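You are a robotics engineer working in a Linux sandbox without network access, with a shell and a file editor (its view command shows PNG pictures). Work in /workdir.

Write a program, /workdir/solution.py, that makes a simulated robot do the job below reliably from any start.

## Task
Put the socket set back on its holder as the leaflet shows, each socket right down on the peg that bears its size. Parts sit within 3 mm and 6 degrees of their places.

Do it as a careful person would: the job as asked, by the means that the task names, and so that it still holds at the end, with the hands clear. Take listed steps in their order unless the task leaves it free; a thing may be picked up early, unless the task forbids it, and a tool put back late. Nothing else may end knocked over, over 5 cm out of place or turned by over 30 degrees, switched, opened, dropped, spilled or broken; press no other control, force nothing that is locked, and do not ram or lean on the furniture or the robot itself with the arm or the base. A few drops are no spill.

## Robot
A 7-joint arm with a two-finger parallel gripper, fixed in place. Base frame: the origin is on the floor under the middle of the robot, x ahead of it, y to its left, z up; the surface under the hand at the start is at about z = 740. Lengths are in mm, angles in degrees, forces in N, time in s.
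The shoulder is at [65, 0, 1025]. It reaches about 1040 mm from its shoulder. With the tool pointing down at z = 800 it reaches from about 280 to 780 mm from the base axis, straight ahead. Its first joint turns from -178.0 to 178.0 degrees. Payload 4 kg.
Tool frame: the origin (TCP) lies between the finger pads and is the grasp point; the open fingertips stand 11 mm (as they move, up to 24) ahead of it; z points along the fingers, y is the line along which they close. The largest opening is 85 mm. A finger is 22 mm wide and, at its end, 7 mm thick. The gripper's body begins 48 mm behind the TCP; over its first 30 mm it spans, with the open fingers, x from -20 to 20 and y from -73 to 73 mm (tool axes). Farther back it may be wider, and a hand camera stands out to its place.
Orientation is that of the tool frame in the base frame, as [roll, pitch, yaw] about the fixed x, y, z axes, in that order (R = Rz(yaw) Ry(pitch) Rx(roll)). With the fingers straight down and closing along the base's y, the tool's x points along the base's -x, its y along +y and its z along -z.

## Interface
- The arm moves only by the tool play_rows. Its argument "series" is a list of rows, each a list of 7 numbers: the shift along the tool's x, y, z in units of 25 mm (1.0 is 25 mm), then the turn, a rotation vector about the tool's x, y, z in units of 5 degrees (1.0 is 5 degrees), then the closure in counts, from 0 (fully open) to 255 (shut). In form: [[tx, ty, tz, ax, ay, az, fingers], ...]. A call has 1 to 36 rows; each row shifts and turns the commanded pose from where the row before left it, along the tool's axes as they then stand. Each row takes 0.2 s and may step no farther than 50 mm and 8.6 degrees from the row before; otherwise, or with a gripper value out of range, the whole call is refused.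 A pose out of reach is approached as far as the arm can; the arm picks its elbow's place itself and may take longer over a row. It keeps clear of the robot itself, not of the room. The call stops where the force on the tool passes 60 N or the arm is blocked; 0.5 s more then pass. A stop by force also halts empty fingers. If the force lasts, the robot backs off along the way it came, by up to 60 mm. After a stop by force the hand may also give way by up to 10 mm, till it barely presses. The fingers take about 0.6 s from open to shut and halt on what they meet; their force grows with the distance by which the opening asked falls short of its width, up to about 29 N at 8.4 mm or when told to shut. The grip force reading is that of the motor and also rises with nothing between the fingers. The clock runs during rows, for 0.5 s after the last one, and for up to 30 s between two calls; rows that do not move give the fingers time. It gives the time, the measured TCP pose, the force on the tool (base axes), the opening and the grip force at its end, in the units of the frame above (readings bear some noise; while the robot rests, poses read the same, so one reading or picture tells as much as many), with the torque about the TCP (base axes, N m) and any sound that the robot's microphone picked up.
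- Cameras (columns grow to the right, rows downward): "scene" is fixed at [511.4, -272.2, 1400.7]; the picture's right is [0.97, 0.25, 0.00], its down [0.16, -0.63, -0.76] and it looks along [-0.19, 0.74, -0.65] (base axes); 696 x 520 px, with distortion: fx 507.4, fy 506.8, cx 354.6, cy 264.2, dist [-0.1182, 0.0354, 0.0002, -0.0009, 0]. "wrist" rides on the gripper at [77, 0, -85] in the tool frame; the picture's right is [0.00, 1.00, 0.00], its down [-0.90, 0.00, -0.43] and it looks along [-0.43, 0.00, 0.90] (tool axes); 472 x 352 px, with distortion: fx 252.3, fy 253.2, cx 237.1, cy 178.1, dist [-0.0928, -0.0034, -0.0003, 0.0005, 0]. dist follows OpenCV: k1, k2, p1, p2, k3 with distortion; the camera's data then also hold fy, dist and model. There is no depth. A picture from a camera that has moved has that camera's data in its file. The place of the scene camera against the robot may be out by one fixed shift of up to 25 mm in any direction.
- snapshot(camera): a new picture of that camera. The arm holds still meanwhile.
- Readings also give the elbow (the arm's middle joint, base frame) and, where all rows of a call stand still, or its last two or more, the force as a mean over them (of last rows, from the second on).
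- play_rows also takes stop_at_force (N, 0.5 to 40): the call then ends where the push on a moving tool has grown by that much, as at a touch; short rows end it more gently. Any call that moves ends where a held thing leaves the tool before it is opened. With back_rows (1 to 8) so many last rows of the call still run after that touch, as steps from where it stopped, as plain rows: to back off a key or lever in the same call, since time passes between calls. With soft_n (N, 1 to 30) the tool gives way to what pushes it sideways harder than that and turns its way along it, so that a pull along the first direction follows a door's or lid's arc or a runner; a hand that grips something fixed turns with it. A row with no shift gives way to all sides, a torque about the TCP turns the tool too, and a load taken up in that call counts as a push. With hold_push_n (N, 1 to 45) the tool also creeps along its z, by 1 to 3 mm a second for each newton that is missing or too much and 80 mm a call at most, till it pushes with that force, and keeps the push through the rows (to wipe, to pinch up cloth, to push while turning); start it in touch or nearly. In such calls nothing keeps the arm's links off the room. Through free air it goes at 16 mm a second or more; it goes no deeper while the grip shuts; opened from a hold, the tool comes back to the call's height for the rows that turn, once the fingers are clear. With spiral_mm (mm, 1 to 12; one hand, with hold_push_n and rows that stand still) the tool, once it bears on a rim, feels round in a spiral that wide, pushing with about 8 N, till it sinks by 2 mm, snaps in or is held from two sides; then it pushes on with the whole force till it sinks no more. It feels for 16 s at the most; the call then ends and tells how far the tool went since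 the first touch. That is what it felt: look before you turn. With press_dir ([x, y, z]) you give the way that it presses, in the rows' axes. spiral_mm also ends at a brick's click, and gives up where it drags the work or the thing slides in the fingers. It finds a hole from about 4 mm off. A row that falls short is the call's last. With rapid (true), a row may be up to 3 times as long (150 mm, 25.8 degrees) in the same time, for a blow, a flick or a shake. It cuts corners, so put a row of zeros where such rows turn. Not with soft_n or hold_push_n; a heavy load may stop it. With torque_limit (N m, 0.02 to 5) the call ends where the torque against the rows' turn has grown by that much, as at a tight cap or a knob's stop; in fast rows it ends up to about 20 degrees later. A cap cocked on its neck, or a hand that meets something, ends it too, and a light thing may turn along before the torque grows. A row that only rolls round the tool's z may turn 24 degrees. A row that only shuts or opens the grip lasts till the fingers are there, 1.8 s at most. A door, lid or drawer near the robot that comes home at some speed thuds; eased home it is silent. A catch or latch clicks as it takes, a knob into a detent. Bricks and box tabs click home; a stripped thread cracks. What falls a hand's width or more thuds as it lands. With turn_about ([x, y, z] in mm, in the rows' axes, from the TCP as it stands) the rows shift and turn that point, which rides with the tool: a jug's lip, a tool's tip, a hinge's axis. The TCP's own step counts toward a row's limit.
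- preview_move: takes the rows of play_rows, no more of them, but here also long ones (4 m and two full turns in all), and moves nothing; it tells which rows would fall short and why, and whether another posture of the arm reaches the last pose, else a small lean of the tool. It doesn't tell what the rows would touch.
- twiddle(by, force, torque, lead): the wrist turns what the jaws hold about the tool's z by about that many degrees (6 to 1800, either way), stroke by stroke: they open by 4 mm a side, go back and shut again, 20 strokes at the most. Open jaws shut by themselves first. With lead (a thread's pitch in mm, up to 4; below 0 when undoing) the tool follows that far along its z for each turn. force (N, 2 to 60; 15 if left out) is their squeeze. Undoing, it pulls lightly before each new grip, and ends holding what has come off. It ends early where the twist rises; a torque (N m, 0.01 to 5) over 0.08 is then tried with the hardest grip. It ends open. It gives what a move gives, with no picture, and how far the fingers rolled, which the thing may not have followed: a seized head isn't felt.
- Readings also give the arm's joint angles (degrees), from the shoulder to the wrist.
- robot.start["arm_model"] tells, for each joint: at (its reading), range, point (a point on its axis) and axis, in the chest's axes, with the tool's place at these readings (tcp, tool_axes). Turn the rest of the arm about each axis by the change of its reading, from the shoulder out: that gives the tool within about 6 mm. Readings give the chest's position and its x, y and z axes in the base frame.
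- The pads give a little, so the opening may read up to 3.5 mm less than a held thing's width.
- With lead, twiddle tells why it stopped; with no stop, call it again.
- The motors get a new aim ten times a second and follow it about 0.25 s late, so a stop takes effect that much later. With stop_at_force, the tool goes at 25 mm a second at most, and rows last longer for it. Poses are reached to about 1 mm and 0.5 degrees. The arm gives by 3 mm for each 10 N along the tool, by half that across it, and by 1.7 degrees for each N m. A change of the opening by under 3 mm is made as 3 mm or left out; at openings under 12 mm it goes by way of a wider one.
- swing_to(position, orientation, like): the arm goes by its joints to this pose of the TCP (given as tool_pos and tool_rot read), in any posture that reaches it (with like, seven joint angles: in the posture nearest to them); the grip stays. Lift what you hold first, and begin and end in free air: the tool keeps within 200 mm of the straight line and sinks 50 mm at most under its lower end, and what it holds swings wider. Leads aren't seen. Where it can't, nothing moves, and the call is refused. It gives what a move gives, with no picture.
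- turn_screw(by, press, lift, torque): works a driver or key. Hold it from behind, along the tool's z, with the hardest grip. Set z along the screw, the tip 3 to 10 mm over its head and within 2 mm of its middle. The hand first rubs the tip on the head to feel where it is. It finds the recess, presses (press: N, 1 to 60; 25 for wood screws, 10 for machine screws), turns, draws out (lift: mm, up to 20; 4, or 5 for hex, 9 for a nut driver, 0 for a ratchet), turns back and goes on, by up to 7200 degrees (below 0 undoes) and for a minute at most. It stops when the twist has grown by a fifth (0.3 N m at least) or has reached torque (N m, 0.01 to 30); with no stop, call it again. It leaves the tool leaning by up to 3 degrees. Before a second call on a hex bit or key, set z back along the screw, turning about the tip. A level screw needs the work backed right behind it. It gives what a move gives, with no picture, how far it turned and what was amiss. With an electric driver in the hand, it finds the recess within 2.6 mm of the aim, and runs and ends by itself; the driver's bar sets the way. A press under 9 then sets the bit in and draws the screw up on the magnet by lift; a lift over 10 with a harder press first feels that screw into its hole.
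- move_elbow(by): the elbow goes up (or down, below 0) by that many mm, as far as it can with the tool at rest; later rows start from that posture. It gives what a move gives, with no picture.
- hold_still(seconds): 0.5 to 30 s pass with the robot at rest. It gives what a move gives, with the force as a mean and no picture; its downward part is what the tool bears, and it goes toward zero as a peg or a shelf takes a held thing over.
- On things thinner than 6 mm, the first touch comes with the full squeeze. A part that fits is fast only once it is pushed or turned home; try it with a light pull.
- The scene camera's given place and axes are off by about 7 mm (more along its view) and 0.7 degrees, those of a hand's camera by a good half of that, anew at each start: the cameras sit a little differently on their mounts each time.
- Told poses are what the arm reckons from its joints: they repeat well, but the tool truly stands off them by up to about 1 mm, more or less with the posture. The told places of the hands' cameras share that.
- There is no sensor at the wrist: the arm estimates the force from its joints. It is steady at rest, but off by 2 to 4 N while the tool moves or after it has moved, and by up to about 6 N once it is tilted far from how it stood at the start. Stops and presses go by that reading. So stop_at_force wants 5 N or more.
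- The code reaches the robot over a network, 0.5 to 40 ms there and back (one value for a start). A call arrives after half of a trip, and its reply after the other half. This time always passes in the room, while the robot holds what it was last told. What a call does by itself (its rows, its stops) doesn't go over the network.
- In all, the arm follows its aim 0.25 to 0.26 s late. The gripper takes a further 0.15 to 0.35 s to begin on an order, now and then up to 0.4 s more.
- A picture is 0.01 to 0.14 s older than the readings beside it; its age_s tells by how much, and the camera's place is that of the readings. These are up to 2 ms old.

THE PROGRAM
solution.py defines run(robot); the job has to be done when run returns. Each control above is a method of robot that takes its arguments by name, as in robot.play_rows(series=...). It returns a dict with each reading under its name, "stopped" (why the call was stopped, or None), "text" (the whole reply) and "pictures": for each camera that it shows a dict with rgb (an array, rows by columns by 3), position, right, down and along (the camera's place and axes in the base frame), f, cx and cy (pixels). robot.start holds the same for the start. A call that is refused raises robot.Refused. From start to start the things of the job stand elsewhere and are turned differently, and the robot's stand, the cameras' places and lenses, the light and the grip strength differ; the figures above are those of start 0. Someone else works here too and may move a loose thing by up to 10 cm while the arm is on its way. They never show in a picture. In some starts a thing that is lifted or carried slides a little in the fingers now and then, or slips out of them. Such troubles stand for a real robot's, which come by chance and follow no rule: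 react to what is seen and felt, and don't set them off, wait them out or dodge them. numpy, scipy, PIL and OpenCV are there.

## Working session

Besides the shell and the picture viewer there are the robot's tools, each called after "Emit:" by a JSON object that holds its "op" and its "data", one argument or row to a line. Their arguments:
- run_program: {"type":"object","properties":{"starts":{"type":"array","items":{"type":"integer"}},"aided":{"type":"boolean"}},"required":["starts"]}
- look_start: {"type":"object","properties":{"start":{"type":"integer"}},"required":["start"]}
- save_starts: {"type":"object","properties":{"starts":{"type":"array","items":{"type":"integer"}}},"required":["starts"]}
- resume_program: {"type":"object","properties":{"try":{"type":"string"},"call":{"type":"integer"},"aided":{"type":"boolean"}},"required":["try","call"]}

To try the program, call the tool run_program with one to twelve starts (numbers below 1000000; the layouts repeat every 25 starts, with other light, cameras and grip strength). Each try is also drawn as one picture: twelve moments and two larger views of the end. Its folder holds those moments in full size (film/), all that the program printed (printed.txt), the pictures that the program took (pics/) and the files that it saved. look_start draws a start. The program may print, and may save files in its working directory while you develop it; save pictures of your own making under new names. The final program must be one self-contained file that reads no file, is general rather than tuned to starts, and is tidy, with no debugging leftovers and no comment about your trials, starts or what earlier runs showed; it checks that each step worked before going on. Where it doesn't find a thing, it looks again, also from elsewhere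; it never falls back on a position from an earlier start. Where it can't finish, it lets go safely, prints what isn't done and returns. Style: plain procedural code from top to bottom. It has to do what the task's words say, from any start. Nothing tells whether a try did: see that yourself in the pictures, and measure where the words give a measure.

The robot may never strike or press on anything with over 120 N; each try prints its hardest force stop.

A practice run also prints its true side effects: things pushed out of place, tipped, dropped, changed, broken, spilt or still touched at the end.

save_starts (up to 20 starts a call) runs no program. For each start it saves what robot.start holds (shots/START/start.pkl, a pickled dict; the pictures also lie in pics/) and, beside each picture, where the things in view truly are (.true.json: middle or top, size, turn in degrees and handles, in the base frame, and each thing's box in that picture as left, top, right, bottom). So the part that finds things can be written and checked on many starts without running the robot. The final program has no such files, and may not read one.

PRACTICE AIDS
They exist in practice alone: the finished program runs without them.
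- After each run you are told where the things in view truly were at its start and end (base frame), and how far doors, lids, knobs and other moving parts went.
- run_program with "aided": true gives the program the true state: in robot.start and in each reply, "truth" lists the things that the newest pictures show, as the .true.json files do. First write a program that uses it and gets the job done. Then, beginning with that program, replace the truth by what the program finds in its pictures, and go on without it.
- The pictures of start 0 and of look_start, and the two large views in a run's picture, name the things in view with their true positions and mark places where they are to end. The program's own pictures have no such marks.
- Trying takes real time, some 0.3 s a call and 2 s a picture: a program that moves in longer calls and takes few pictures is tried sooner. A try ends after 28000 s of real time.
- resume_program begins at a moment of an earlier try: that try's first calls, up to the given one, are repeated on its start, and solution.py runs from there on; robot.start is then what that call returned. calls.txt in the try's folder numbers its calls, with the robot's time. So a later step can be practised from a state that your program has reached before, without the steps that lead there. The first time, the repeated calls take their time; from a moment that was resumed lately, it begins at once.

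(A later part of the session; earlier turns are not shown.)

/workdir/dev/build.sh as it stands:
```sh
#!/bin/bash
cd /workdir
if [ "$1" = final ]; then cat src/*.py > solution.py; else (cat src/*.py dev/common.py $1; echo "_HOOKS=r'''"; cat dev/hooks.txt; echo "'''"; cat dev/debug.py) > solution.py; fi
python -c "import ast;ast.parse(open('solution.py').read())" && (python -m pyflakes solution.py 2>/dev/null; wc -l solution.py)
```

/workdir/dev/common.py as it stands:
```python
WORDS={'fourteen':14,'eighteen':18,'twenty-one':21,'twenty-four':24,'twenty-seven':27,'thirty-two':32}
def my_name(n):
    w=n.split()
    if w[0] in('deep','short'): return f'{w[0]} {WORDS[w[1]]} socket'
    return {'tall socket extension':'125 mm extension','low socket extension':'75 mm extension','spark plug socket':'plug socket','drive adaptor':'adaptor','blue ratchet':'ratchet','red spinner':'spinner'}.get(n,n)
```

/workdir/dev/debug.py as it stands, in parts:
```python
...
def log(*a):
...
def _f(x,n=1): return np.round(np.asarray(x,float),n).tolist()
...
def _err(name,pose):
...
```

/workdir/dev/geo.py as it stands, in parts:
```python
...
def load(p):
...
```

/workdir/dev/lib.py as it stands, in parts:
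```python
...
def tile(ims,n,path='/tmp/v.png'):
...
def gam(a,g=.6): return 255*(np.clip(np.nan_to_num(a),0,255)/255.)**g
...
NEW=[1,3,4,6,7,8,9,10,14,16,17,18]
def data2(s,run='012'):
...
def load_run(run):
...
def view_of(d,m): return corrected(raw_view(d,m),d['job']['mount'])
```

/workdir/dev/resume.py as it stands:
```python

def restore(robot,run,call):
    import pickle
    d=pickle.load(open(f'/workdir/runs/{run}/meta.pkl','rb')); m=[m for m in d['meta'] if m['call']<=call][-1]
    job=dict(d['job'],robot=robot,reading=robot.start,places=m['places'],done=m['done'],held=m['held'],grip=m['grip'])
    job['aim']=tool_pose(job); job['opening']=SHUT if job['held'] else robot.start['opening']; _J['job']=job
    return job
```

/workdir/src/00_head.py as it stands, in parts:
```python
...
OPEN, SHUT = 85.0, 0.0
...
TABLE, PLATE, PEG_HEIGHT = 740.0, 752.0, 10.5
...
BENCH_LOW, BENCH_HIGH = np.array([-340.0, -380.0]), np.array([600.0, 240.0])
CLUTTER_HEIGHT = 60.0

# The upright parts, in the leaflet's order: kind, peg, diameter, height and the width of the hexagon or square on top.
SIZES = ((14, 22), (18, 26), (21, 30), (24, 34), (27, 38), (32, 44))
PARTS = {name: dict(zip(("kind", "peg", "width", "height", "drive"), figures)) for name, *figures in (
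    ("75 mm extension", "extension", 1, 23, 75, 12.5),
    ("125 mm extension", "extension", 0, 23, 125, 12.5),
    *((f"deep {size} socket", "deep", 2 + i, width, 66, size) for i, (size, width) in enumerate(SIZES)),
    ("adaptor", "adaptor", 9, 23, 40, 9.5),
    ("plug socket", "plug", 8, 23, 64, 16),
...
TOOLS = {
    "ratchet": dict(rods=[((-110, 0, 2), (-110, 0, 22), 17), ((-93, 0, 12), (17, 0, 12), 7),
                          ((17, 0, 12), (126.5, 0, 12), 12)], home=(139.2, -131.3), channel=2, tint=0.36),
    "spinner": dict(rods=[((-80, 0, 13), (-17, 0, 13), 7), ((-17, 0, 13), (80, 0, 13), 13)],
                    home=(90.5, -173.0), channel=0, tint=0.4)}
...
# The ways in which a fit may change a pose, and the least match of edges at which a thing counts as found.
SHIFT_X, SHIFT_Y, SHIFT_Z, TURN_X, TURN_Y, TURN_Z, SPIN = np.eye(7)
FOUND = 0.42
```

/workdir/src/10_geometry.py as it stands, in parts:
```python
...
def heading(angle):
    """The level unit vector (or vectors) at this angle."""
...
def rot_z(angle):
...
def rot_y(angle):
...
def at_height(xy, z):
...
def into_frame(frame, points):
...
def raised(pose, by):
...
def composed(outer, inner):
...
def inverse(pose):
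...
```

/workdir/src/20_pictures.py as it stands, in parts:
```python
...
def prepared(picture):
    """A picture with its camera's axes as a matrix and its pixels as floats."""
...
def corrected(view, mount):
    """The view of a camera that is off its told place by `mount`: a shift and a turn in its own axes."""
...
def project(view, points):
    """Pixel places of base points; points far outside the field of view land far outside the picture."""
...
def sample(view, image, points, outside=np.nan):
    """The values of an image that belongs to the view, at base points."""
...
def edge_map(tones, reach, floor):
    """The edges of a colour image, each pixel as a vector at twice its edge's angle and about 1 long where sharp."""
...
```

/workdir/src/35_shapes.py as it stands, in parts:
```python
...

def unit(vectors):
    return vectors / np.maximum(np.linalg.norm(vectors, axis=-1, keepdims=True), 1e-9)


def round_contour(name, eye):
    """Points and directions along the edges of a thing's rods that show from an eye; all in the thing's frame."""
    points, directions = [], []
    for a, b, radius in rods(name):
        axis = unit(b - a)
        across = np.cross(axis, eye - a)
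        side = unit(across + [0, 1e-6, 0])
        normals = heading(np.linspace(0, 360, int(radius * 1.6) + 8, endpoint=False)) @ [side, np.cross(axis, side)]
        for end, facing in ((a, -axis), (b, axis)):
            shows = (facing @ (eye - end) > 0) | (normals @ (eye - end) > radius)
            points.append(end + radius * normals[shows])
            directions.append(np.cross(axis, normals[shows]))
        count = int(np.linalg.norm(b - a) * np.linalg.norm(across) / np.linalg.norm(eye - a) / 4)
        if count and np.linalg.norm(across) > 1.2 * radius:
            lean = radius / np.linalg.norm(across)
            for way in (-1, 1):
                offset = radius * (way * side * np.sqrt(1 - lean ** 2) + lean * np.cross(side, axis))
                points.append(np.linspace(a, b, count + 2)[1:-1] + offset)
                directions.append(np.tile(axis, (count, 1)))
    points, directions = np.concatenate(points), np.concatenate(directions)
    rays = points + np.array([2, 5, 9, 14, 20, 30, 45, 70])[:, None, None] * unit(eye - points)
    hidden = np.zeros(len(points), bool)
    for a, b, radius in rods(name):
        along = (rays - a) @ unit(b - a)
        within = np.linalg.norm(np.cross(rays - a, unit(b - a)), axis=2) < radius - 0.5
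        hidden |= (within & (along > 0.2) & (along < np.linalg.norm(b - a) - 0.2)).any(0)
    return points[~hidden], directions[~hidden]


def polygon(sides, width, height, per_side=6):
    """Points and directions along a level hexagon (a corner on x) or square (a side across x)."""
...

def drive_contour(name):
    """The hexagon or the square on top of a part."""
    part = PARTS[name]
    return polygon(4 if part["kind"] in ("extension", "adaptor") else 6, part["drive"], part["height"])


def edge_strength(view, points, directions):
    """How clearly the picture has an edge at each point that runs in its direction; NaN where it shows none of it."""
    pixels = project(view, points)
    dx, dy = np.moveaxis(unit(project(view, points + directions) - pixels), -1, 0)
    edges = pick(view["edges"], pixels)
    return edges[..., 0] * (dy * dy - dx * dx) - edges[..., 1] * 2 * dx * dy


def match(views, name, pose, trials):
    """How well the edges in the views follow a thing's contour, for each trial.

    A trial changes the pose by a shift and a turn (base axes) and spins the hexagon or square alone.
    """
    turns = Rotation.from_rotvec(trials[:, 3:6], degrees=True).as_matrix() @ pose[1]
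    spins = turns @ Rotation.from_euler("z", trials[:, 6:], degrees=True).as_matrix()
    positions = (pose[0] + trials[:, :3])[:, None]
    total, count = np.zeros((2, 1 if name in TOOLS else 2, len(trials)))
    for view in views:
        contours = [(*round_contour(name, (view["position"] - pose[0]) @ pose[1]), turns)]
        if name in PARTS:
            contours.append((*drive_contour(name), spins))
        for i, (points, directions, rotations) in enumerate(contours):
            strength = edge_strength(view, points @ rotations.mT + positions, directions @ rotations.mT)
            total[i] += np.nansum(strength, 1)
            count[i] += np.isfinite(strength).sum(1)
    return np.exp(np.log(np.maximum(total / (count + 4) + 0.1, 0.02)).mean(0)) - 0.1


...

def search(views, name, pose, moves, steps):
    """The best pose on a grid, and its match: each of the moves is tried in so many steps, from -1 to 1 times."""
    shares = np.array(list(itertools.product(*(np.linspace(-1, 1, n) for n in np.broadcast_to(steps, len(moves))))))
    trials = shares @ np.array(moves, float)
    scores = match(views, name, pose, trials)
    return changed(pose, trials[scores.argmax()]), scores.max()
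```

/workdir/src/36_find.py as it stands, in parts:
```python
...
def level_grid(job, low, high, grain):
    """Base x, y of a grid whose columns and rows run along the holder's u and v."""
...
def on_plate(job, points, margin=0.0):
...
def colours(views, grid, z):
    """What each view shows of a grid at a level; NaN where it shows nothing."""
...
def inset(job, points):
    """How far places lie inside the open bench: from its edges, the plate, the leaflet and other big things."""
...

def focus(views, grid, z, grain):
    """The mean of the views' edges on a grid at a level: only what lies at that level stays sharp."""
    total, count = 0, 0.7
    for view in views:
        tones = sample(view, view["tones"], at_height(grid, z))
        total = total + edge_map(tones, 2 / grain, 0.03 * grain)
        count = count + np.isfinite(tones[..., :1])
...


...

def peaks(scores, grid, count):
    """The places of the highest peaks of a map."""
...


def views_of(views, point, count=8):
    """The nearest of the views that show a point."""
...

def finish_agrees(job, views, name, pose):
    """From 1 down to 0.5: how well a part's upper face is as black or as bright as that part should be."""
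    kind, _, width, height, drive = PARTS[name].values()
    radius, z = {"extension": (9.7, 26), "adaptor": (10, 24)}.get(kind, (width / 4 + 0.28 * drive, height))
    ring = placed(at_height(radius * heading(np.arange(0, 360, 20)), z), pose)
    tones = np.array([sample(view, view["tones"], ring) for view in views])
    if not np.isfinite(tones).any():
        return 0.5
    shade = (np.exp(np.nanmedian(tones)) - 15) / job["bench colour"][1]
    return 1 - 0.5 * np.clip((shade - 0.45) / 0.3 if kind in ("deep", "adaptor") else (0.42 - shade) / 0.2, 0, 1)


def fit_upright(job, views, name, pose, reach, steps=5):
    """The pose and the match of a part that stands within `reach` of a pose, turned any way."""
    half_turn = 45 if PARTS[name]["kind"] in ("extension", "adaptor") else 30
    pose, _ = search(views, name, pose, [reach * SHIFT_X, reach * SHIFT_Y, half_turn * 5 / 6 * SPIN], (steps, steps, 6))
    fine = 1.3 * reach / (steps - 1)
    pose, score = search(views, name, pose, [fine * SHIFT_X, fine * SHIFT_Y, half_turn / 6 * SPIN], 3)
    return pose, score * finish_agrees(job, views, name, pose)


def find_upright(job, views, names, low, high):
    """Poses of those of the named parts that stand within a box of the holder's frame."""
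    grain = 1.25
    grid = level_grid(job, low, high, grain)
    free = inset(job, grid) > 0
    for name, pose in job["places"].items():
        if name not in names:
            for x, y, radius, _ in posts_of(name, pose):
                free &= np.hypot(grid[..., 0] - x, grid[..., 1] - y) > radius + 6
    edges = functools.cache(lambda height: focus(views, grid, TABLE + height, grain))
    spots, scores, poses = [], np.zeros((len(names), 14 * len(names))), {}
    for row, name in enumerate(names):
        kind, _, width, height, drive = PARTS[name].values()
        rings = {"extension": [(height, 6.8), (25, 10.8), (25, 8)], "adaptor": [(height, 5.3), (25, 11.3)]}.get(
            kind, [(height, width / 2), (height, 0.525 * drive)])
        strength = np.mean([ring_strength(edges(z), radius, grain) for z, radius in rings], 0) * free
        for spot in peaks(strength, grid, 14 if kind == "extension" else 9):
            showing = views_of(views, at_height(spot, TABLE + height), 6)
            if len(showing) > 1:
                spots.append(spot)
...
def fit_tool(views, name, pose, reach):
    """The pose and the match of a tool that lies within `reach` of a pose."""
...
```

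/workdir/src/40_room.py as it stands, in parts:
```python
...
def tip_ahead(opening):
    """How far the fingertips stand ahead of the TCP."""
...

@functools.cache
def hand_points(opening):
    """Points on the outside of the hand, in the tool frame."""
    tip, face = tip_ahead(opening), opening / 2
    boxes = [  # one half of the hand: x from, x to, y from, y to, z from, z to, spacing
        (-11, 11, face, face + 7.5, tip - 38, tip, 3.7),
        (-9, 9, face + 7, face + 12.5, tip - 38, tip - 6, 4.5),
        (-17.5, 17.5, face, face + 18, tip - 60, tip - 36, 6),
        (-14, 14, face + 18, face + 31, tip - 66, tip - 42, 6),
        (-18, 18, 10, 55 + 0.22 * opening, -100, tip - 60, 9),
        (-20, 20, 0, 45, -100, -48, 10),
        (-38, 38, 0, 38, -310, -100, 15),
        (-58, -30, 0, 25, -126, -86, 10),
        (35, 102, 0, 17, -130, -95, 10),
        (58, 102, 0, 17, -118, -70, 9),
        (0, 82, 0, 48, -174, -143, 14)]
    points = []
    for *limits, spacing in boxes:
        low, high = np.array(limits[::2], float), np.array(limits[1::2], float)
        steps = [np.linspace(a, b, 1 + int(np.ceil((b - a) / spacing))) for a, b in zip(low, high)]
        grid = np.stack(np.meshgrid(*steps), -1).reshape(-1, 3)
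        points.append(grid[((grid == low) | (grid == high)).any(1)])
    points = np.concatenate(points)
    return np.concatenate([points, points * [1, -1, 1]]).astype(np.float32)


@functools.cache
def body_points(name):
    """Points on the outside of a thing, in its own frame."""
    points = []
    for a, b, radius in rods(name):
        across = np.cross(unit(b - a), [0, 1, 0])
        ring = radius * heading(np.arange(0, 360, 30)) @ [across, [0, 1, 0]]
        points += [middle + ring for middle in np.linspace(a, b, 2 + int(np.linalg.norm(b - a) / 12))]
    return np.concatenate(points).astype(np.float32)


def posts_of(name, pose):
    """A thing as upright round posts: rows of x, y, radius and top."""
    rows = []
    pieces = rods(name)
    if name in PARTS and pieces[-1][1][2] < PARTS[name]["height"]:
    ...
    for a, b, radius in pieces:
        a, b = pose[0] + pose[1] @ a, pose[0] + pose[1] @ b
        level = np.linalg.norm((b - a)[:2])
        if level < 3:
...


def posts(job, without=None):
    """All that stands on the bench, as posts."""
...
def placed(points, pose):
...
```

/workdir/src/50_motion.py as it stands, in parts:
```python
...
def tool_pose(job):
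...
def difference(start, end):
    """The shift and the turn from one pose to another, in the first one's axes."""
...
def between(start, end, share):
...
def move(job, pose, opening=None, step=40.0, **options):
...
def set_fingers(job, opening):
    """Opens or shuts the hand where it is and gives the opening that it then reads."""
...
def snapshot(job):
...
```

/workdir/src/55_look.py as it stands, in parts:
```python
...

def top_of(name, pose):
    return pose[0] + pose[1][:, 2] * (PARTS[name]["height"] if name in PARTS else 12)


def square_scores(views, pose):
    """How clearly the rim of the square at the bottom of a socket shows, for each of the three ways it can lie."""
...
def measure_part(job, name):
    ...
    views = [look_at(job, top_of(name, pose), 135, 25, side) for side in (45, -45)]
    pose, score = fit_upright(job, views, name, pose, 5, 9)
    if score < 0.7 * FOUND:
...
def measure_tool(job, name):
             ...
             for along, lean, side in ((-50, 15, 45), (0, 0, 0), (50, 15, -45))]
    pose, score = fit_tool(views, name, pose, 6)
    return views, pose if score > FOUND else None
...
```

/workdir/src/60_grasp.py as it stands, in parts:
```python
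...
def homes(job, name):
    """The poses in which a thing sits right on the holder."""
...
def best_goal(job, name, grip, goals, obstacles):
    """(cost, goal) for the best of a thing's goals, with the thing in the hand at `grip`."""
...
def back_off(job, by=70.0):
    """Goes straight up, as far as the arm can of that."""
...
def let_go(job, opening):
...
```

```bash
cd /workdir && cat runs/015_start8/log.txt | head -5; cat > /tmp/exp.py <<'EOF'
def step_to(job,aim):
    shift,turn=difference(job['aim'],aim); closure=float(np.clip(round((OPEN - job["opening"]) * 255 / OPEN), 0, 255))
    job['reading']=job['robot'].play_rows(series=[[*map(float,shift/25),*map(float,turn/5),closure]]); job['aim']=aim
def bear(job,tool,force,show):
    rest=np.array(job['reading']['ft_force']); last=np.inf
    for i in range(25):
        off=tool_pose(job)[0]-tool[0]; push=np.array(job['reading']['ft_force'])-rest
        if off[2]<-2 or (push[2]>force-1.5 and last-off[2]<0.25): break
        last=off[2]
        step_to(job,(job['aim'][0]+np.r_[push[:2]/8-0.6*off[:2],-np.clip((force-push[2])/2,0,3)],tool[1])); show(i,tool)
    for share in (0.5,1):
        off=tool_pose(job)[0]-tool[0]
        step_to(job,between(job['aim'],tool_pose(job),share)); show('ease',tool)
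def run(robot):
    job=restore(robot,'014_start8',139); name='deep 18 socket'
    goal=best_goal(job,name,job['grip'],homes(job,name),posts(job))[1]
    tool=composed(goal,inverse(job['grip']))
    def show(tag,ref):
        p=tool_pose(job)
        if type(tag)==str: snapshot(job)
        print(tag,'d',_f(p[0]-ref[0]),'aim',_f(job['aim'][0]-ref[0]),'F',job['reading']['ft_force'],_err(name,goal) if type(tag)==str else '')
    move(job,raised(tool,12.5),step=10); show('above',tool)
    bear(job,tool,17,show)
    job['places'][name]=goal
    let_go(job,33); show('free',tool)
    opening=10; rot=tool[1]; tool=top_of(name,goal)-rot[:,2]*tip_ahead(opening),rot
    set_fingers(job,opening); move(job,raised(tool,4),step=10); show('tip above',tool)
    bear(job,tool,24,show)
    back_off(job,30); show('end',tool)
EOF
(cat dev/resume.py; cat /tmp/exp.py) > /tmp/x.py; dev/build.sh /tmp/x.py
```

```text
[39|225] press 25 F [-2.1, -6.8, 25.3] open 10.4
1381 solution.py
```

Emit:
{"op": "resume_program", "data": {
  "try": "014_start8",
  "call": 139,
  "aided": true
}}

```text
start 8: the program ran to its end; ended at 225 s after 35 calls; force stops 0; side effects: none; picture: runs/016_start8/film.png
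truly, at the start (base frame, mm): deep fourteen socket middle [589.0, 355.0, 773.0], turned 120.0 degrees; short fourteen socket middle [537.0, 280.0, 759.0], turned -5.0 degrees; deep eighteen socket middle [117.0, 479.0, 773.0], turned 3.0 degrees; short eighteen socket middle [453.0, 276.0, 759.0], turned -99.0 degrees; deep twenty-one socket middle [529.0, 388.0, 773.0], turned -144.0 degrees; short twenty-one socket middle [368.0, 236.0, 759.0], turned 148.0 degrees; deep twenty-four socket middle [125.0, 682.0, 773.0], turned -123.0 degrees; short twenty-four socket middle [239.0, 726.0, 759.0], turned 76.0 degrees; deep twenty-seven socket middle [175.0, 592.0, 773.0], turned -40.0 degrees; short twenty-seven socket middle [483.0, 182.0, 759.0], turned -152.0 degrees; deep thirty-two socket middle [364.0, 151.0, 773.0], turned 47.0 degrees; short thirty-two socket middle [36.0, 587.0, 759.0], turned -105.0 degrees; tall socket extension middle [103.0, 555.0, 803.0], turned -88.0 degrees; low socket extension middle [559.0, 200.0, 778.0], turned 82.0 degrees; spark plug socket middle [60.0, 708.0, 772.0], turned 150.0 degrees; drive adaptor middle [228.0, 650.0, 760.0], turned -50.0 degrees
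truly, at the end (base frame, mm): deep fourteen socket middle [327.0, 579.0, 785.0], turned -133.0 degrees; short fourteen socket middle [537.0, 280.0, 759.0], turned -5.0 degrees; deep eighteen socket middle [353.0, 553.0, 785.0], turned 45.0 degrees; short eighteen socket middle [453.0, 276.0, 759.0], turned -99.0 degrees; deep twenty-one socket middle [529.0, 388.0, 773.0], turned -144.0 degrees; short twenty-one socket middle [368.0, 236.0, 759.0], turned 148.0 degrees; deep twenty-four socket middle [125.0, 682.0, 773.0], turned -123.0 degrees; short twenty-four socket middle [239.0, 726.0, 759.0], turned 76.0 degrees; deep twenty-seven socket middle [175.0, 592.0, 773.0], turned -40.0 degrees; short twenty-seven socket middle [483.0, 182.0, 759.0], turned -152.0 degrees; deep thirty-two socket middle [364.0, 151.0, 773.0], turned 47.0 degrees; short thirty-two socket middle [36.0, 587.0, 759.0], turned -105.0 degrees; tall socket extension middle [276.0, 629.0, 815.0], turned -44.0 degrees; low socket extension middle [302.0, 603.0, 790.0], turned 135.0 degrees; spark plug socket middle [60.0, 708.0, 772.0], turned 150.0 degrees; drive adaptor middle [228.0, 650.0, 760.0], turned -50.0 degrees
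above d [0.4, 0.5, 13.0] aim [0.1, 0.1, 12.6] F [0.8, 1.7, -1.1] true-est [-0.5, 1.2, 13.0] yaw 1 tilt 0
0 d [-0.0, 0.4, 9.9] aim [-0.1, -0.2, 9.6] F [0.6, 1.5, -0.7] 
1 d [-0.3, -0.4, 7.8] aim [-0.1, -0.4, 6.6] F [-1.1, 0.4, 2.2] 
2 d [-0.3, -0.6, 7.8] aim [-0.2, -0.3, 3.6] F [-0.5, -0.8, 5.2] 
3 d [-0.7, 0.2, 6.8] aim [-0.1, -0.3, 0.6] F [-1.0, -0.6, 8.0] 
4 d [-0.5, 1.2, 5.1] aim [0.1, -0.7, -2.4] F [-2.4, -1.2, 10.2] 
5 d [-0.6, 1.5, 3.1] aim [0.0, -1.7, -5.2] F [-2.3, -0.4, 10.6] 
6 d [-0.9, 0.4, 0.7] aim [0.0, -2.9, -7.9] F [-1.2, 1.3, 10.6] 
7 d [-0.7, 0.4, 0.2] aim [0.3, -3.2, -10.5] F [-2.9, -0.1, 14.2] 
8 d [-0.6, 0.3, 0.1] aim [0.3, -3.6, -11.4] F [-2.4, -0.3, 15.8] 
ease d [-0.6, 0.3, 0.0] aim [-0.2, -1.7, -5.6] F [-1.2, 0.0, 8.1] true-est [-0.5, 0.2, 0.0] yaw 0 tilt 2
ease d [-0.6, 0.2, 0.0] aim [-0.6, 0.3, 0.0] F [0.0, -0.1, 1.7] true-est [-0.5, 0.2, 0.0] yaw 0 tilt 2
free d [-0.7, 0.5, 45.5] aim [-0.7, 0.3, 45.1] F [0.5, 2.0, -1.2] true-est [-0.5, 0.2, 0.0] yaw 0 tilt 2
tip above d [0.4, 0.2, 4.5] aim [0.1, 0.0, 4.1] F [0.9, 0.0, 0.5] true-est [-0.5, 0.2, 0.0] yaw 0 tilt 2
0 d [0.4, 0.5, 0.8] aim [-0.1, -0.1, 1.1] F [0.2, 1.2, 0.5] 
1 d [-0.2, 0.2, 0.6] aim [-0.4, -0.2, -1.9] F [1.0, 0.8, 3.5] 
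2 d [0.2, 0.3, 0.5] aim [-0.3, -0.2, -4.9] F [0.0, -0.7, 8.2] 
3 d [0.4, -0.1, 0.0] aim [-0.5, -0.5, -7.9] F [0.5, -0.7, 12.0] 
4 d [0.5, -0.1, 0.0] aim [-0.8, -0.5, -10.9] F [-0.3, -3.1, 16.6] 
5 d [0.5, -0.1, -0.1] aim [-1.2, -0.8, -13.9] F [0.0, -4.1, 20.7] 
6 d [0.5, -0.3, -0.1] aim [-1.6, -1.2, -15.8] F [-0.2, -3.5, 22.3] 
7 d [0.5, -0.6, -0.2] aim [-2.0, -1.5, -16.9] F [0.4, -4.1, 24.9] 
ease d [0.6, -0.5, -0.2] aim [-0.8, -1.0, -8.5] F [0.4, -1.7, 12.6] true-est [-0.5, 0.2, 0.0] yaw 0 tilt 1
ease d [0.5, -0.6, -0.1] aim [0.6, -0.5, -0.2] F [1.0, 1.0, 2.0] true-est [-0.5, 0.2, 0.0] yaw 0 tilt 1
end d [0.6, -0.3, 30.4] aim [0.6, -0.5, 30.0] F [-0.7, -0.1, 1.3] true-est [-0.5, 0.2, 0.0] yaw 0 tilt 1
```

```bash
cd /workdir && cat runs/016_start8/printed.txt | head -14
```

```text
above d [0.4, 0.5, 13.0] aim [0.1, 0.1, 12.6] F [0.8, 1.7, -1.1] true-est [-0.5, 1.2, 13.0] yaw 1 tilt 0
0 d [-0.0, 0.4, 9.9] aim [-0.1, -0.2, 9.6] F [0.6, 1.5, -0.7] 
1 d [-0.3, -0.4, 7.8] aim [-0.1, -0.4, 6.6] F [-1.1, 0.4, 2.2] 
2 d [-0.3, -0.6, 7.8] aim [-0.2, -0.3, 3.6] F [-0.5, -0.8, 5.2] 
3 d [-0.7, 0.2, 6.8] aim [-0.1, -0.3, 0.6] F [-1.0, -0.6, 8.0] 
4 d [-0.5, 1.2, 5.1] aim [0.1, -0.7, -2.4] F [-2.4, -1.2, 10.2] 
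5 d [-0.6, 1.5, 3.1] aim [0.0, -1.7, -5.2] F [-2.3, -0.4, 10.6] 
6 d [-0.9, 0.4, 0.7] aim [0.0, -2.9, -7.9] F [-1.2, 1.3, 10.6] 
7 d [-0.7, 0.4, 0.2] aim [0.3, -3.2, -10.5] F [-2.9, -0.1, 14.2] 
8 d [-0.6, 0.3, 0.1] aim [0.3, -3.6, -11.4] F [-2.4, -0.3, 15.8] 
ease d [-0.6, 0.3, 0.0] aim [-0.2, -1.7, -5.6] F [-1.2, 0.0, 8.1] true-est [-0.5, 0.2, 0.0] yaw 0 tilt 2
ease d [-0.6, 0.2, 0.0] aim [-0.6, 0.3, 0.0] F [0.0, -0.1, 1.7] true-est [-0.5, 0.2, 0.0] yaw 0 tilt 2
free d [-0.7, 0.5, 45.5] aim [-0.7, 0.3, 45.1] F [0.5, 2.0, -1.2] true-est [-0.5, 0.2, 0.0] yaw 0 tilt 2
tip above d [0.4, 0.2, 4.5] aim [0.1, 0.0, 4.1] F [0.9, 0.0, 0.5] true-est [-0.5, 0.2, 0.0] yaw 0 tilt 2
```

```bash
cd /workdir && cat > /tmp/s.py <<'EOF'
exec(open('dev/lib.py').read())
ims=[]
for s,n in ((6,'deep 14 socket'),(6,'deep 18 socket'),(7,'deep 21 socket'),(8,'deep 21 socket'),(8,'short 21 socket')):
    d=load_run(f'014_start{s}'); c=[]
    for m in d['meta']:
        t=m['truth'].get(n)
        if t and t['tilt']==90 and not m['held']:
            v=corrected(prepared(dict(m['cam'],rgb=np.zeros((1,1,3)))),d['job']['mount']); p=project(v,np.array(t['centre']))
            if 45<p[0]<427 and 45<p[1]<260: c.append((np.linalg.norm(v['position']-t['centre']),m,p,t))
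    c.sort(key=lambda x:x[0]); print(n,c[0][3],[round(x[0]) for x in c[:6]], into_frame(d['job']['holder'],np.array(c[0][3]['centre'])),inset(d['job'],np.array([c[0][3]['centre'][:2]])))
    for dist,m,p,t in c[:12:2]:
        v=view_of(d,m); h=int(50*252/dist); im=cv2.getRectSubPix(v['rgb'],(2*h,2*h),tuple(p)); ims.append(gam(cv2.resize(im,(200,200),interpolation=cv2.INTER_CUBIC)))
    while len(ims)%6: ims.append(ims[0]*0)
tile(ims,6)
EOF
python /tmp/s.py
```

```text
deep 14 socket {'name': 'deep fourteen socket', 'centre': [494.0, 99.0, 751.0], 'size': [22.0, 22.0, 66.0], 'yaw': 146.0, 'tilt': 90, 'foot_top_z': [737.0, 766.0]} [214, 230, 239, 290, 295, 302] [ 479.7  -271.32] [70.32]
deep 18 socket {'name': 'deep eighteen socket', 'centre': [169.0, 674.0, 753.0], 'size': [26.0, 26.0, 66.0], 'yaw': 105.0, 'tilt': 90, 'foot_top_z': [737.0, 768.0]} [183, 184, 192, 197, 198, 198] [-156.81  -94.98] [128.81]
deep 21 socket {'name': 'deep twenty-one socket', 'centre': [728.0, 378.0, 755.0], 'size': [30.0, 30.0, 66.0], 'yaw': 126.0, 'tilt': 90, 'foot_top_z': [735.0, 775.0]} [250, 271, 273, 278, 283, 287] [448.56  91.28] [102.47]
deep 21 socket {'name': 'deep twenty-one socket', 'centre': [601.0, 369.0, 755.0], 'size': [30.0, 30.0, 66.0], 'yaw': 55.0, 'tilt': 90, 'foot_top_z': [737.0, 773.0]} [179, 275, 297, 305, 306, 309] [414.35  45.3 ] [83.55]
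short 21 socket {'name': 'short twenty-one socket', 'centre': [406.0, 244.0, 755.0], 'size': [30.0, 30.0, 38.0], 'yaw': 101.0, 'tilt': 90, 'foot_top_z': [734.0, 776.0]} [175, 190, 192, 193, 211, 221] [ 365.02 -181.02] [33.]
```

View /tmp/v.png

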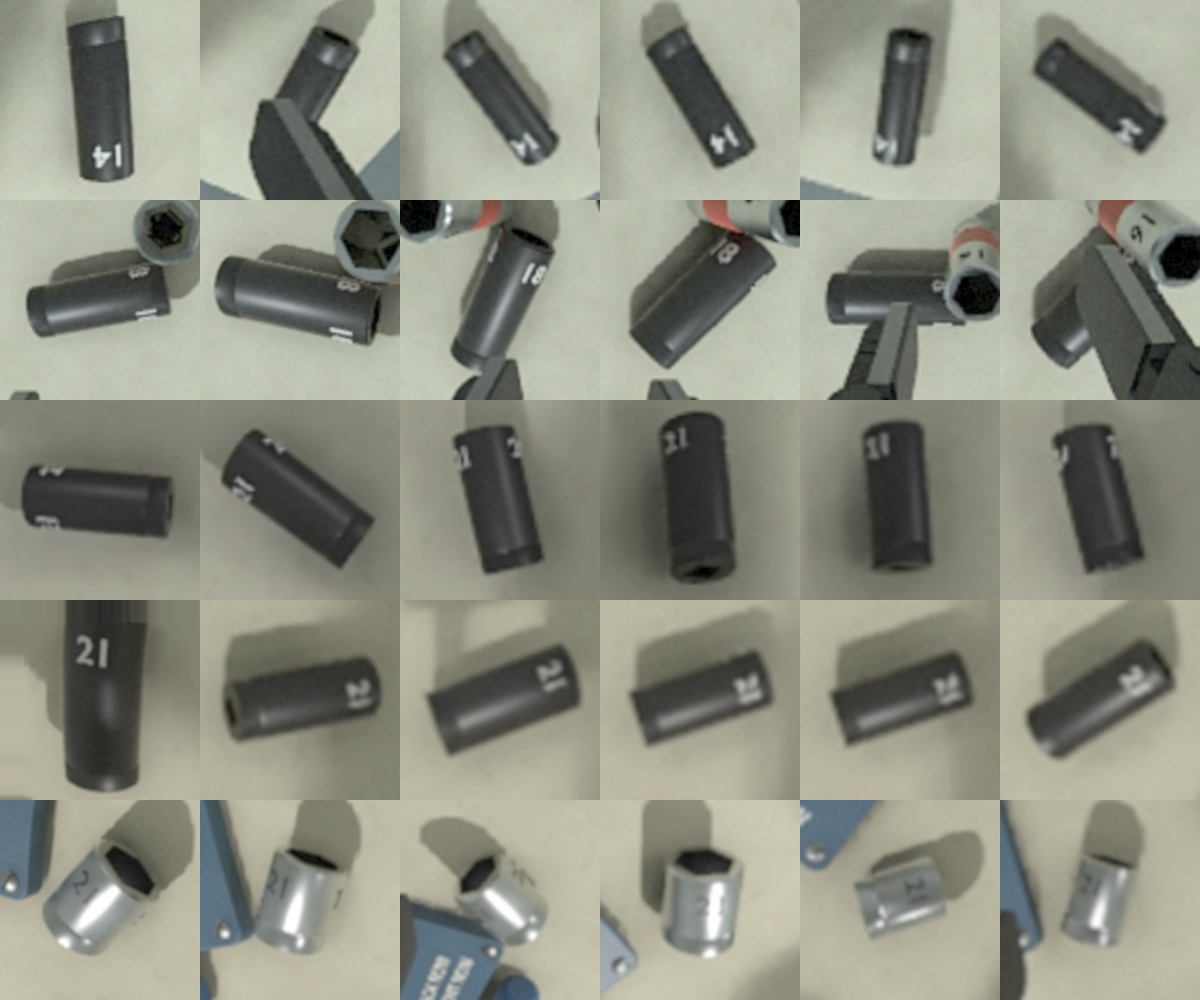

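```bash
cd /workdir && python - <<'EOF'
s=open('src/35_shapes.py').read()
a=s.index('@functools.cache\ndef rods'); b=s.index('def unit(')
s=s[:a]+'''@functools.cache
def rods(name, whole=True):
    """A thing as round rods in its own frame, which begins at the middle of its foot: (end, other end, radius).

    Unless `whole`, the square that stands out on top of some parts is left off.
    """
    if name in TOOLS:
        return [(np.array(a, float), np.array(b, float), radius) for a, b, radius in TOOLS[name]["rods"]]
    kind, _, width, height, drive = PARTS[name].values()
    steps = {"extension": [(26, width / 2), (height - 14, 8)], "adaptor": [(24, width / 2), (29, 8.5)]}.get(
        kind, [(height, width / 2)])
    if whole and steps[-1][0] < height:
        steps.append((height, 0.62 * drive))
    return [(np.array([0.0, 0, low]), np.array([0.0, 0, high]), radius)
            for (low, _), (high, radius) in zip([(0, 0)] + steps, steps)]


def is_socket(name):
    return name in PARTS and PARTS[name]["kind"] in ("deep", "short", "plug")


def stands(name, pose):
    """Tells whether a thing is a part that stands on one of its ends."""
    return name in PARTS and abs(pose[1][2, 2]) > 0.9


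def long_axis(name, pose):
    return pose[1][:, 0 if name in TOOLS else 2]


def middle_of(name, pose):
    return pose[0] + pose[1][:, 2] * (12 if name in TOOLS else PARTS[name]["height"] / 2)


def top_of(name, pose):
    """The middle of a standing part's upper end; for other things their middle."""
    return middle_of(name, pose) + [0, 0, PARTS[name]["height"] / 2 if stands(name, pose) else 0]


def resting(name, place, floor, yaw, tip=0):
    """The pose of a thing on a level floor with its middle over a place. A part may be tipped by 90 or 180 degrees."""
    rotation = rot_z(yaw) @ rot_y(tip)
    height = 12 if name in TOOLS else PARTS[name]["width" if tip == 90 else "height"] / 2
    return at_height(place, floor + height) - middle_of(name, (0, rotation)), rotation


'''+s[b:]
s=s.replace('def round_contour(name, eye):\n    """Points and directions along the edges of a thing\'s rods that show from an eye; all in the thing\'s frame."""','def round_contour(shape, eye):\n    """Points and directions along the edges of rods that show from an eye; all in the rods\' frame."""')
s=s.replace("    for a, b, radius in rods(name):\n        axis","    for a, b, radius in shape:\n        axis").replace("    for a, b, radius in rods(name):\n        along","    for a, b, radius in shape:\n        along")
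a=s.index('def drive_contour'); b=s.index('def edge_strength')
s=s[:a]+'''def end_contour(name, top):
    """The hexagon or the square at the top of a part, or the square at its foot."""
    if top:
        return polygon(6 if is_socket(name) else 4, PARTS[name]["drive"], PARTS[name]["height"])
    return polygon(4, SQUARE, 0)


'''+s[b:]
a=s.index('    total, count = np.zeros((2, 1 if'); b=s.index('        for i, (points, directions, rotations)')
s=s[:a]+'''    standing = stands(name, pose)
    total, count = np.zeros((2, 1 + standing, len(trials)))
    for view in views:
        contours = [(*round_contour(rods(name, not standing), (view["position"] - pose[0]) @ pose[1]), turns)]
        if standing:
            contours.append((*end_contour(name, pose[1][2, 2] > 0), spins))
'''+s[b:]
s=s.replace('''def search(views''','''def shift_along(direction):
    return np.pad(direction, (0, 4))


def turn_about(pose, pivot, axis):
    """The trial that turns a pose by a degree about an axis through a point."""
    return np.r_[np.radians(np.cross(axis, pose[0] - pivot)), axis, 0]


def search(views''')
open('src/35_shapes.py','w').write(s)

s=open('src/00_head.py').read()
s=s.replace('SIZES = (','SQUARE = 12.7\nSIZES = (')
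s=s.replace('SHIFT_X, SHIFT_Y, SHIFT_Z, TURN_X, TURN_Y, TURN_Z, SPIN = np.eye(7)','SHIFT_X, SHIFT_Y, SHIFT_Z, SPIN = np.eye(7)[[0, 1, 2, 6]]\nUP = np.array([0.0, 0.0, 1.0])')
open('src/00_head.py','w').write(s)

s=open('src/36_find.py').read()
a=s.index('def finish_agrees')
s=s[:a]+'''def finish_agrees(job, views, name, pose):
    """From 1 down to 0.5: how well a part is as black or as bright as that part should be."""
    kind, _, width, height, drive = PARTS[name].values()
    if stands(name, pose):
        radius, z = {"extension": (9.7, 26), "adaptor": (10, 24)}.get(kind, (width / 4 + 0.28 * drive, height))
        points = placed(at_height(radius * heading(np.arange(0, 360, 20)), z * (pose[1][2, 2] > 0)), pose)
    else:
        points = middle_of(name, pose) + height * np.linspace(-0.35, 0.2, 12)[:, None] * pose[1][:, 2]
    tones = np.array([sample(view, view["tones"], points) for view in views])
    if not np.isfinite(tones).any():
        return 0.5
    shade = (np.exp(np.nanmedian(tones)) - 15) / job["bench colour"][1]
    return 1 - 0.5 * np.clip((shade - 0.45) / 0.3 if kind in ("deep", "adaptor") else (0.42 - shade) / 0.2, 0, 1)


def fit_standing(job, views, name, pose, reach, steps=5):
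    """The pose and the match of a part that stands within `reach` of a pose, turned any way."""
    half_turn = 30 if is_socket(name) and pose[1][2, 2] > 0 else 45
    pose, _ = search(views, name, pose, [reach * SHIFT_X, reach * SHIFT_Y, half_turn * 5 / 6 * SPIN], (steps, steps, 6))
    fine = 1.3 * reach / (steps - 1)
    pose, score = search(views, name, pose, [fine * SHIFT_X, fine * SHIFT_Y, half_turn / 6 * SPIN], 3)
    return pose, score * finish_agrees(job, views, name, pose)


def fit_lying(views, name, pose, reach, propped=0.0):
    """The pose and the match of a thing that lies within `reach` of a pose, and up to `propped` higher or lower."""
    per_mm = np.degrees(1 / (110 if name in TOOLS else max(PARTS[name]["height"] / 2, 30)))
    for scale in (1, 0.4, 0.15):
        along, pivot = long_axis(name, pose), middle_of(name, pose)
        across = unit(np.cross(UP, along))
        moves = [reach * shift_along(across), reach * per_mm * turn_about(pose, pivot, UP)]
        pose, _ = search(views, name, pose, scale * np.array(moves), 9)
        if propped:
            moves = [propped * SHIFT_Z, propped * per_mm * turn_about(pose, pivot, across), 2 * shift_along(across)]
            pose, _ = search(views, name, pose, scale * np.array(moves), (7, 7, 3))
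        pose, score = search(views, name, pose, [1.5 * scale * reach * shift_along(along)], 17)
    return pose, score


def floor_at(job, place):
    return PLATE if on_plate(job, place) else TABLE


def standing_parts(job, views, name, grid, edges, tips):
    """(pose, match) for each place where the edges hint at a part standing, tipped by one of `tips`."""
    kind, _, width, height, drive = PARTS[name].values()
    rings = {"extension": [(height, 6.8), (25, 10.8), (25, 8)], "adaptor": [(height, 5.3), (25, 11.3)]}.get(
        kind, [(height, width / 2), (height, 0.525 * drive)])
    for tip in tips:
        strength = np.mean([ring_strength(edges(z), radius) for z, radius in rings], 0)
        for spot in peaks(strength, grid, 14 if kind == "extension" else 9):
            pose = resting(name, spot, floor_at(job, spot), 0, tip)
            showing = views_of(views, top_of(name, pose), 6)
            if len(showing) > 1:
                yield fit_standing(job, showing, name, pose, 2.4)
        rings = [(height, width / 2), (height, 7.2)]


def lying_parts(job, views, name, grid, edges):
    """(pose, match) for each place where the edges hint at a part lying on its side."""
    flat = resting(name, [0, 0], 0, 0, 90)
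    points, directions = round_contour(rods(name), (900 * UP - flat[0]) @ flat[1])
    points, directions = placed(points, flat), directions @ flat[1].T
    yaws = np.arange(0, 180 if is_socket(name) else 360, min(10, 450 / PARTS[name]["height"]))
    strengths = np.array([outline_strength(edges(PARTS[name]["width"] / 2), points @ rot_z(yaw).T,
                                           directions @ rot_z(yaw).T) for yaw in yaws])
    for *spot, yaw in peaks(strengths.max(0), np.dstack([grid, yaws[strengths.argmax(0)]]), 12):
        spot = np.array(spot)
        propped = 7 * on_plate(job, spot, PARTS[name]["height"] / 2)
        pose = resting(name, spot, floor_at(job, spot) + propped / 2, job["holder"][2] + yaw, 90)
        showing = views_of(views, middle_of(name, pose), 6)
        if len(showing) > 1:
            pose, score = fit_lying(showing, name, pose, 5, propped)
            yield pose, score * finish_agrees(job, showing, name, pose)


def find_parts(job, views, names, low, high, fallen):
    """Poses of the named parts within a box of the holder's frame: upright on the bench or, if `fallen`, any way."""
    grid = level_grid(job, low, high, GRAIN)
    plate = on_plate(job, grid)
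    free = (inset(job, grid) > 0) | (fallen & on_plate(job, grid, 15))
    for name, pose in job["places"].items():
        for x, y, radius, _ in posts_of(name, pose):
            free &= np.hypot(grid[..., 0] - x, grid[..., 1] - y) > radius + 6
    level = functools.cache(lambda z: focus(views, grid, z))

    def edges(height):
        on_bench = level(TABLE + height)
        return (np.where(plate[..., None], level(PLATE + height + 3), on_bench) if fallen else on_bench), free

    spots, fits = [], {}
    for row, name in enumerate(names):
        tips = (0, 180) if fallen and is_socket(name) else (0,)
        for pose, score in itertools.chain(standing_parts(job, views, name, grid, edges, tips),
                                           lying_parts(job, views, name, grid, edges) if fallen else []):
            spots.append(middle_of(name, pose)[:2])
            column = next(i for i, other in enumerate(spots) if np.linalg.norm(other - spots[-1]) < 24)
            if score > fits.get((row, column), (None, FOUND))[1]:
                fits[row, column] = pose, score
    scores = np.zeros((len(names), len(spots)))
    for cell, (_, score) in fits.items():
        scores[cell] = score
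    return {names[row]: fits[row, column][0] for row, column in zip(*linear_sum_assignment(-scores))
            if (row, column) in fits}


def find_tool(job, views, name, low, high):
    """The pose of a tool that lies within a box of the holder's frame, found by its handle's colour, or None."""
    grid = level_grid(job, low, high, 2.0)
    seen = colours(views, grid, TABLE + 13)
    mean = np.nansum(seen, 0) / np.maximum(np.isfinite(seen).sum(0), 1) + 5
    channel = TOOLS[name]["channel"]
    tint = np.log(mean[..., channel] / mean[..., 1]) + (channel - 1) * job["bench colour"][0]
    mask = cv2.morphologyEx((tint > TOOLS[name]["tint"]).astype(np.uint8), cv2.MORPH_OPEN, np.ones((5, 5)))
    count, labels = cv2.connectedComponents(mask)
    start, end, radius = rods(name)[-1]
    best, best_score = None, FOUND
    for label in range(1, count):
        middle, sides, angle = cv2.minAreaRect(grid[labels == label].astype(np.float32))
        if abs(max(sides) - (end - start)[0]) > 25 or min(sides) > 2 * radius + 16:
            continue
        foot = floor_at(job, np.array(middle))
        showing = views_of(views, at_height(middle, foot), 6)
        for yaw in angle + 90 * (sides[1] > sides[0]) + np.array([0, 180]):
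            pose, score = fit_lying(showing, name, resting(name, middle - heading(yaw) * (start + end)[0] / 2, foot, yaw), 8)
            if score > best_score:
                best, best_score = pose, score
    return best
'''
a=s.index('def focus('); b=s.index('def peaks(')
s=s[:a]+'''def focus(views, grid, z):
    """The mean of the views' edges on a grid at a level: only what lies at that level stays sharp."""
    total, count = 0, 0.7
    for view in views:
        tones = sample(view, view["tones"], at_height(grid, z))
        total = total + edge_map(tones, 2 / GRAIN, 0.03 * GRAIN)
        count = count + np.isfinite(tones[..., :1])
    return (total / count).astype(np.float32)


def response(edges, kernel):
    """How well a grid's edges follow a kernel, whose angles are twice those of its edges; 0 where it isn't free."""
    field, free = edges
    return free * (cv2.filter2D(field[..., 0], -1, kernel.real) + cv2.filter2D(field[..., 1], -1, kernel.imag))


def kernel_places(reach):
    steps = np.arange(-int(reach / GRAIN) - 3, int(reach / GRAIN) + 4) * GRAIN
    return steps + 1j * steps[:, None]


def ring_strength(edges, radius):
    places = kernel_places(radius)
    weights = np.exp(-(abs(places) - radius) ** 2 / 1.3)
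    return response(edges, weights / weights.sum() * np.exp(2j * np.angle(places)))


def outline_strength(edges, points, directions):
    points, directions = points[:, :2] @ [1, 1j], directions[:, :2] @ [1, 1j]
    weights = np.exp(-abs(kernel_places(abs(points).max())[..., None] - points) ** 2 / 4)
    return response(edges, weights @ -directions ** 2 / weights.sum())


'''+s[b:]
open('src/36_find.py','w').write(s)
s=open('src/00_head.py').read()
s=s.replace("CLUTTER_HEIGHT = 60.0","CLUTTER_HEIGHT = 60.0\nGRAIN = 1.25")
open('src/00_head.py','w').write(s)
s=open('src/40_room.py').read()
a=s.index("    pieces = rods(name)"); b=s.index("        a, b = pose[0] + pose[1] @ a")
s=s[:a]+"    for a, b, radius in rods(name):\n"+s[b:]
open('src/40_room.py','w').write(s)
s=open('src/55_look.py').read()
a=s.index("def top_of"); b=s.index("def square_scores")
s=(s[:a]+s[b:]).replace('fit_upright','fit_standing').replace('fit_tool(','fit_lying(')
open('src/55_look.py','w').write(s)
EOF
cat > /tmp/s.py <<'EOF'
exec(open('dev/lib.py').read())
_sp,_lp=standing_parts,lying_parts
def standing_parts(*a):
    for p,s in _sp(*a): L.append((round(float(s),2),'up' if p[1][2,2]>0 else 'inv',middle_of(a[2],p).round().tolist())); yield p,s
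def lying_parts(*a):
    for i,(p,s) in enumerate(_lp(*a)): L.append((round(float(s),2),f'lie{i}',middle_of(a[2],p).round().tolist())); yield p,s
for s,n,c0 in ((6,'deep 14 socket',117),(6,'deep 18 socket',221),(7,'deep 21 socket',171),(8,'deep 21 socket',171),(8,'short 21 socket',496)):
    d=load_run(f'014_start{s}'); M=[m for m in d['meta'] if m['call']>c0][:23]
    job=dict(d['job'],places={k:v for k,v in M[0]['places'].items() if k!=n}); views=[view_of(d,m) for m in M]
    t=[m['truth'][n] for m in M if n in m['truth']][-1]['centre']; pl=into_frame(job['holder'],np.array(t))
    for vs,lo,hi in ((views[:5],pl-160,pl+160),(views,BENCH_LOW,BENCH_HIGH)):
        L=[]; t0=time.time(); r=find_parts(job,vs,[n],lo,hi,True)
        print(n,t,f'{time.time()-t0:.1f}s',sorted(L)[::-1][:4])
EOF
python /tmp/s.py 2>&1 | cut -c1-250
```

```text
deep 14 socket [494.0, 99.0, 751.0] 0.6s [(1.29, 'lie0', [495.0, 98.0, 751.0]), (0.35, 'lie2', [481.0, 33.0, 751.0]), (0.27, 'lie3', [513.0, 34.0, 751.0]), (0.26, 'lie1', [455.0, 285.0, 761.0])]
deep 14 socket [494.0, 99.0, 751.0] 4.4s [(1.25, 'lie0', [495.0, 99.0, 751.0]), (0.5, 'lie10', [285.0, 557.0, 765.0]), (0.48, 'lie3', [395.0, 283.0, 754.0]), (0.43, 'lie4', [367.0, 316.0, 748.0])]
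deep 18 socket [169.0, 674.0, 753.0] 0.5s [(0.5, 'lie0', [170.0, 673.0, 753.0]), (0.3, 'lie1', [59.0, 797.0, 753.0]), (0.25, 'lie3', [318.0, 594.0, 773.0]), (0.2, 'lie4', [233.0, 739.0, 753.0])]
deep 18 socket [169.0, 674.0, 753.0] 4.1s [(0.79, 'lie0', [170.0, 674.0, 753.0]), (0.69, 'lie1', [497.0, 97.0, 753.0]), (0.55, 'lie3', [121.0, 896.0, 753.0]), (0.51, 'lie4', [393.0, 286.0, 747.0])]
deep 21 socket [728.0, 378.0, 755.0] 0.8s [(1.1, 'lie0', [728.0, 379.0, 755.0]), (0.48, 'lie1', [569.0, 431.0, 764.0]), (0.18, 'lie4', [597.0, 464.0, 762.0]), (0.16, 'lie3', [746.0, 354.0, 755.0])]
deep 21 socket [728.0, 378.0, 755.0] 4.3s [(1.09, 'lie0', [727.0, 379.0, 755.0]), (0.46, 'lie9', [119.0, 896.0, 755.0]), (0.45, 'lie11', [423.0, 371.0, 767.0]), (0.38, 'lie7', [249.0, 475.0, 767.0])]
deep 21 socket [601.0, 369.0, 755.0] 0.8s [(0.94, 'lie0', [602.0, 369.0, 755.0]), (0.33, 'lie7', [708.0, 273.0, 755.0]), (0.25, 'lie4', [496.0, 433.0, 762.0]), (0.21, 'lie6', [460.0, 460.0, 762.0])]
deep 21 socket [601.0, 369.0, 755.0] 4.1s [(0.95, 'lie0', [602.0, 369.0, 755.0]), (0.55, 'lie3', [259.0, 386.0, 760.0]), (0.42, 'lie9', [188.0, 507.0, 766.0]), (0.37, 'lie8', [155.0, 524.0, 762.0])]
short 21 socket [406.0, 244.0, 755.0] 0.7s [(0.73, 'lie0', [364.0, 354.0, 770.0]), (0.69, 'lie1', [407.0, 244.0, 755.0]), (0.59, 'lie7', [337.0, 315.0, 770.0]), (0.48, 'lie5', [414.0, 32.0, 755.0])]
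short 21 socket [406.0, 244.0, 755.0] 3.7s [(0.7, 'lie3', [166.0, 493.0, 760.0]), (0.7, 'lie1', [363.0, 361.0, 765.0]), (0.65, 'lie7', [407.0, 244.0, 755.0]), (0.54, 'lie4', [196.0, 519.0, 767.0])]
```

```bash
cd /workdir && cat > /tmp/s.py <<'EOF'
exec(open('dev/lib.py').read())
J=pickle.load(open('cache/jobs.pkl','rb'))
def w(views,pts):
    c=np.exp(np.array([sample(v,v['tones'],pts) for v in views]))-15
    c=c[np.isfinite(c[...,0])]; return (c[:,0]-c[:,2])/(c[:,0]+c[:,2]+10), c.mean(1)
for s in NEW:
    d=data2(s); job=J[s]; V=d['views']; out={}
    for kind in ('short','deep','extension'):
        W=[w(V,placed(at_height(np.zeros((5,2)),np.linspace(5,22,5)),p)) for n,p in job['places'].items() if n in PARTS and PARTS[n]['kind']==kind]
        out[kind]=np.percentile(np.concatenate([x[0] for x in W]),[10,50,90])
    g=level_grid(job,(40,-190),(140,-100),8); out['plate']=np.percentile(w(V,at_height(g,PLATE))[0],[10,50,90])
    g=level_grid(job,(-100,-50),(-40,0),8); out['bench']=np.percentile(w(V,at_height(g,TABLE))[0],[30,50,70])
    print(s,*[f'{k} {v}' for k,v in out.items()],np.round(job['bench colour'],2))
EOF
python /tmp/s.py 2>&1 | cut -c1-250
```

```text
Traceback (most recent call last):
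  File "/tmp/s.py", line 9, in <module>
    W=[w(V,placed(at_height(np.zeros((5,2)),np.linspace(5,22,5)),p)) for n,p in job['places'].items() if n in PARTS and PARTS[n]['kind']==kind]
       ~^^^^^^^^^^^^^^^^^^^^^^^^^^^^^^^^^^^^^^^^^^^^^^^^^^^^^^^^^^^^
  File "/tmp/s.py", line 4, in w
    c=np.exp(np.array([sample(v,v['tones'],pts) for v in views]))-15
                                ~^^^^^^^^^
KeyError: 'tones'
```

```bash
cd /workdir && sed -i "s/V=d\['views'\]/V=[with_edges(v,85) for v in d['views']]/" /tmp/s.py && python /tmp/s.py 2>&1 | cut -c1-250
```

```text
1 short [-0.02  0.06  0.1 ] deep [0.03 0.09 0.12] extension [-0.18  0.02  0.08] plate [-0.29 -0.27 -0.18] bench [0.1 0.1 0.1] [  0.1  105.06]
3 short [-0.01  0.05  0.13] deep [0.05 0.1  0.14] extension [0.01 0.07 0.1 ] plate [-0.27 -0.24 -0.19] bench [0.1  0.11 0.11] [  0.11 109.21]
4 short [-0.    0.07  0.15] deep [0.06 0.1  0.13] extension [0.02 0.06 0.09] plate [-0.28 -0.25 -0.17] bench [0.11 0.11 0.12] [ 0.11 95.52]
6 short [-0.06  0.01  0.06] deep [-0.    0.04  0.07] extension [-0.05  0.02  0.04] plate [-0.32 -0.29 -0.23] bench [0.05 0.05 0.06] [  0.06 110.29]
7 short [-0.03  0.04  0.08] deep [0.03 0.07 0.11] extension [-0.    0.04  0.06] plate [-0.3  -0.28 -0.22] bench [0.08 0.09 0.09] [ 0.08 93.39]
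8 short [0.01 0.07 0.14] deep [0.03 0.1  0.13] extension [0.03 0.08 0.09] plate [-0.28 -0.25 -0.16] bench [0.11 0.11 0.11] [  0.12 111.01]
9 short [-0.02  0.05  0.09] deep [0.03 0.08 0.12] extension [-0.05  0.03  0.08] plate [-0.29 -0.26 -0.16] bench [0.1 0.1 0.1] [  0.1  108.14]
10 short [-0.04  0.04  0.07] deep [0.02 0.07 0.09] extension [-0.01  0.04  0.06] plate [-0.31 -0.28 -0.21] bench [0.07 0.08 0.08] [ 0.08 98.11]
14 short [-0.04  0.07  0.15] deep [0.07 0.13 0.16] extension [-0.07  0.08  0.11] plate [-0.25 -0.22 -0.17] bench [0.13 0.13 0.13] [  0.13 107.41]
16 short [-0.04  0.04  0.1 ] deep [0.02 0.08 0.09] extension [-0.01  0.04  0.06] plate [-0.32 -0.28 -0.18] bench [0.07 0.07 0.07] [  0.07 118.86]
17 short [-0.04  0.02  0.07] deep [-0.01  0.06  0.09] extension [-0.01  0.04  0.05] plate [-0.33 -0.3  -0.22] bench [0.06 0.07 0.08] [ 0.07 90.99]
18 short [-0.02  0.05  0.11] deep [0.01 0.09 0.14] extension [-0.19  0.06  0.09] plate [-0.28 -0.25 -0.16] bench [0.11 0.12 0.12] [  0.12 107.6 ]
```

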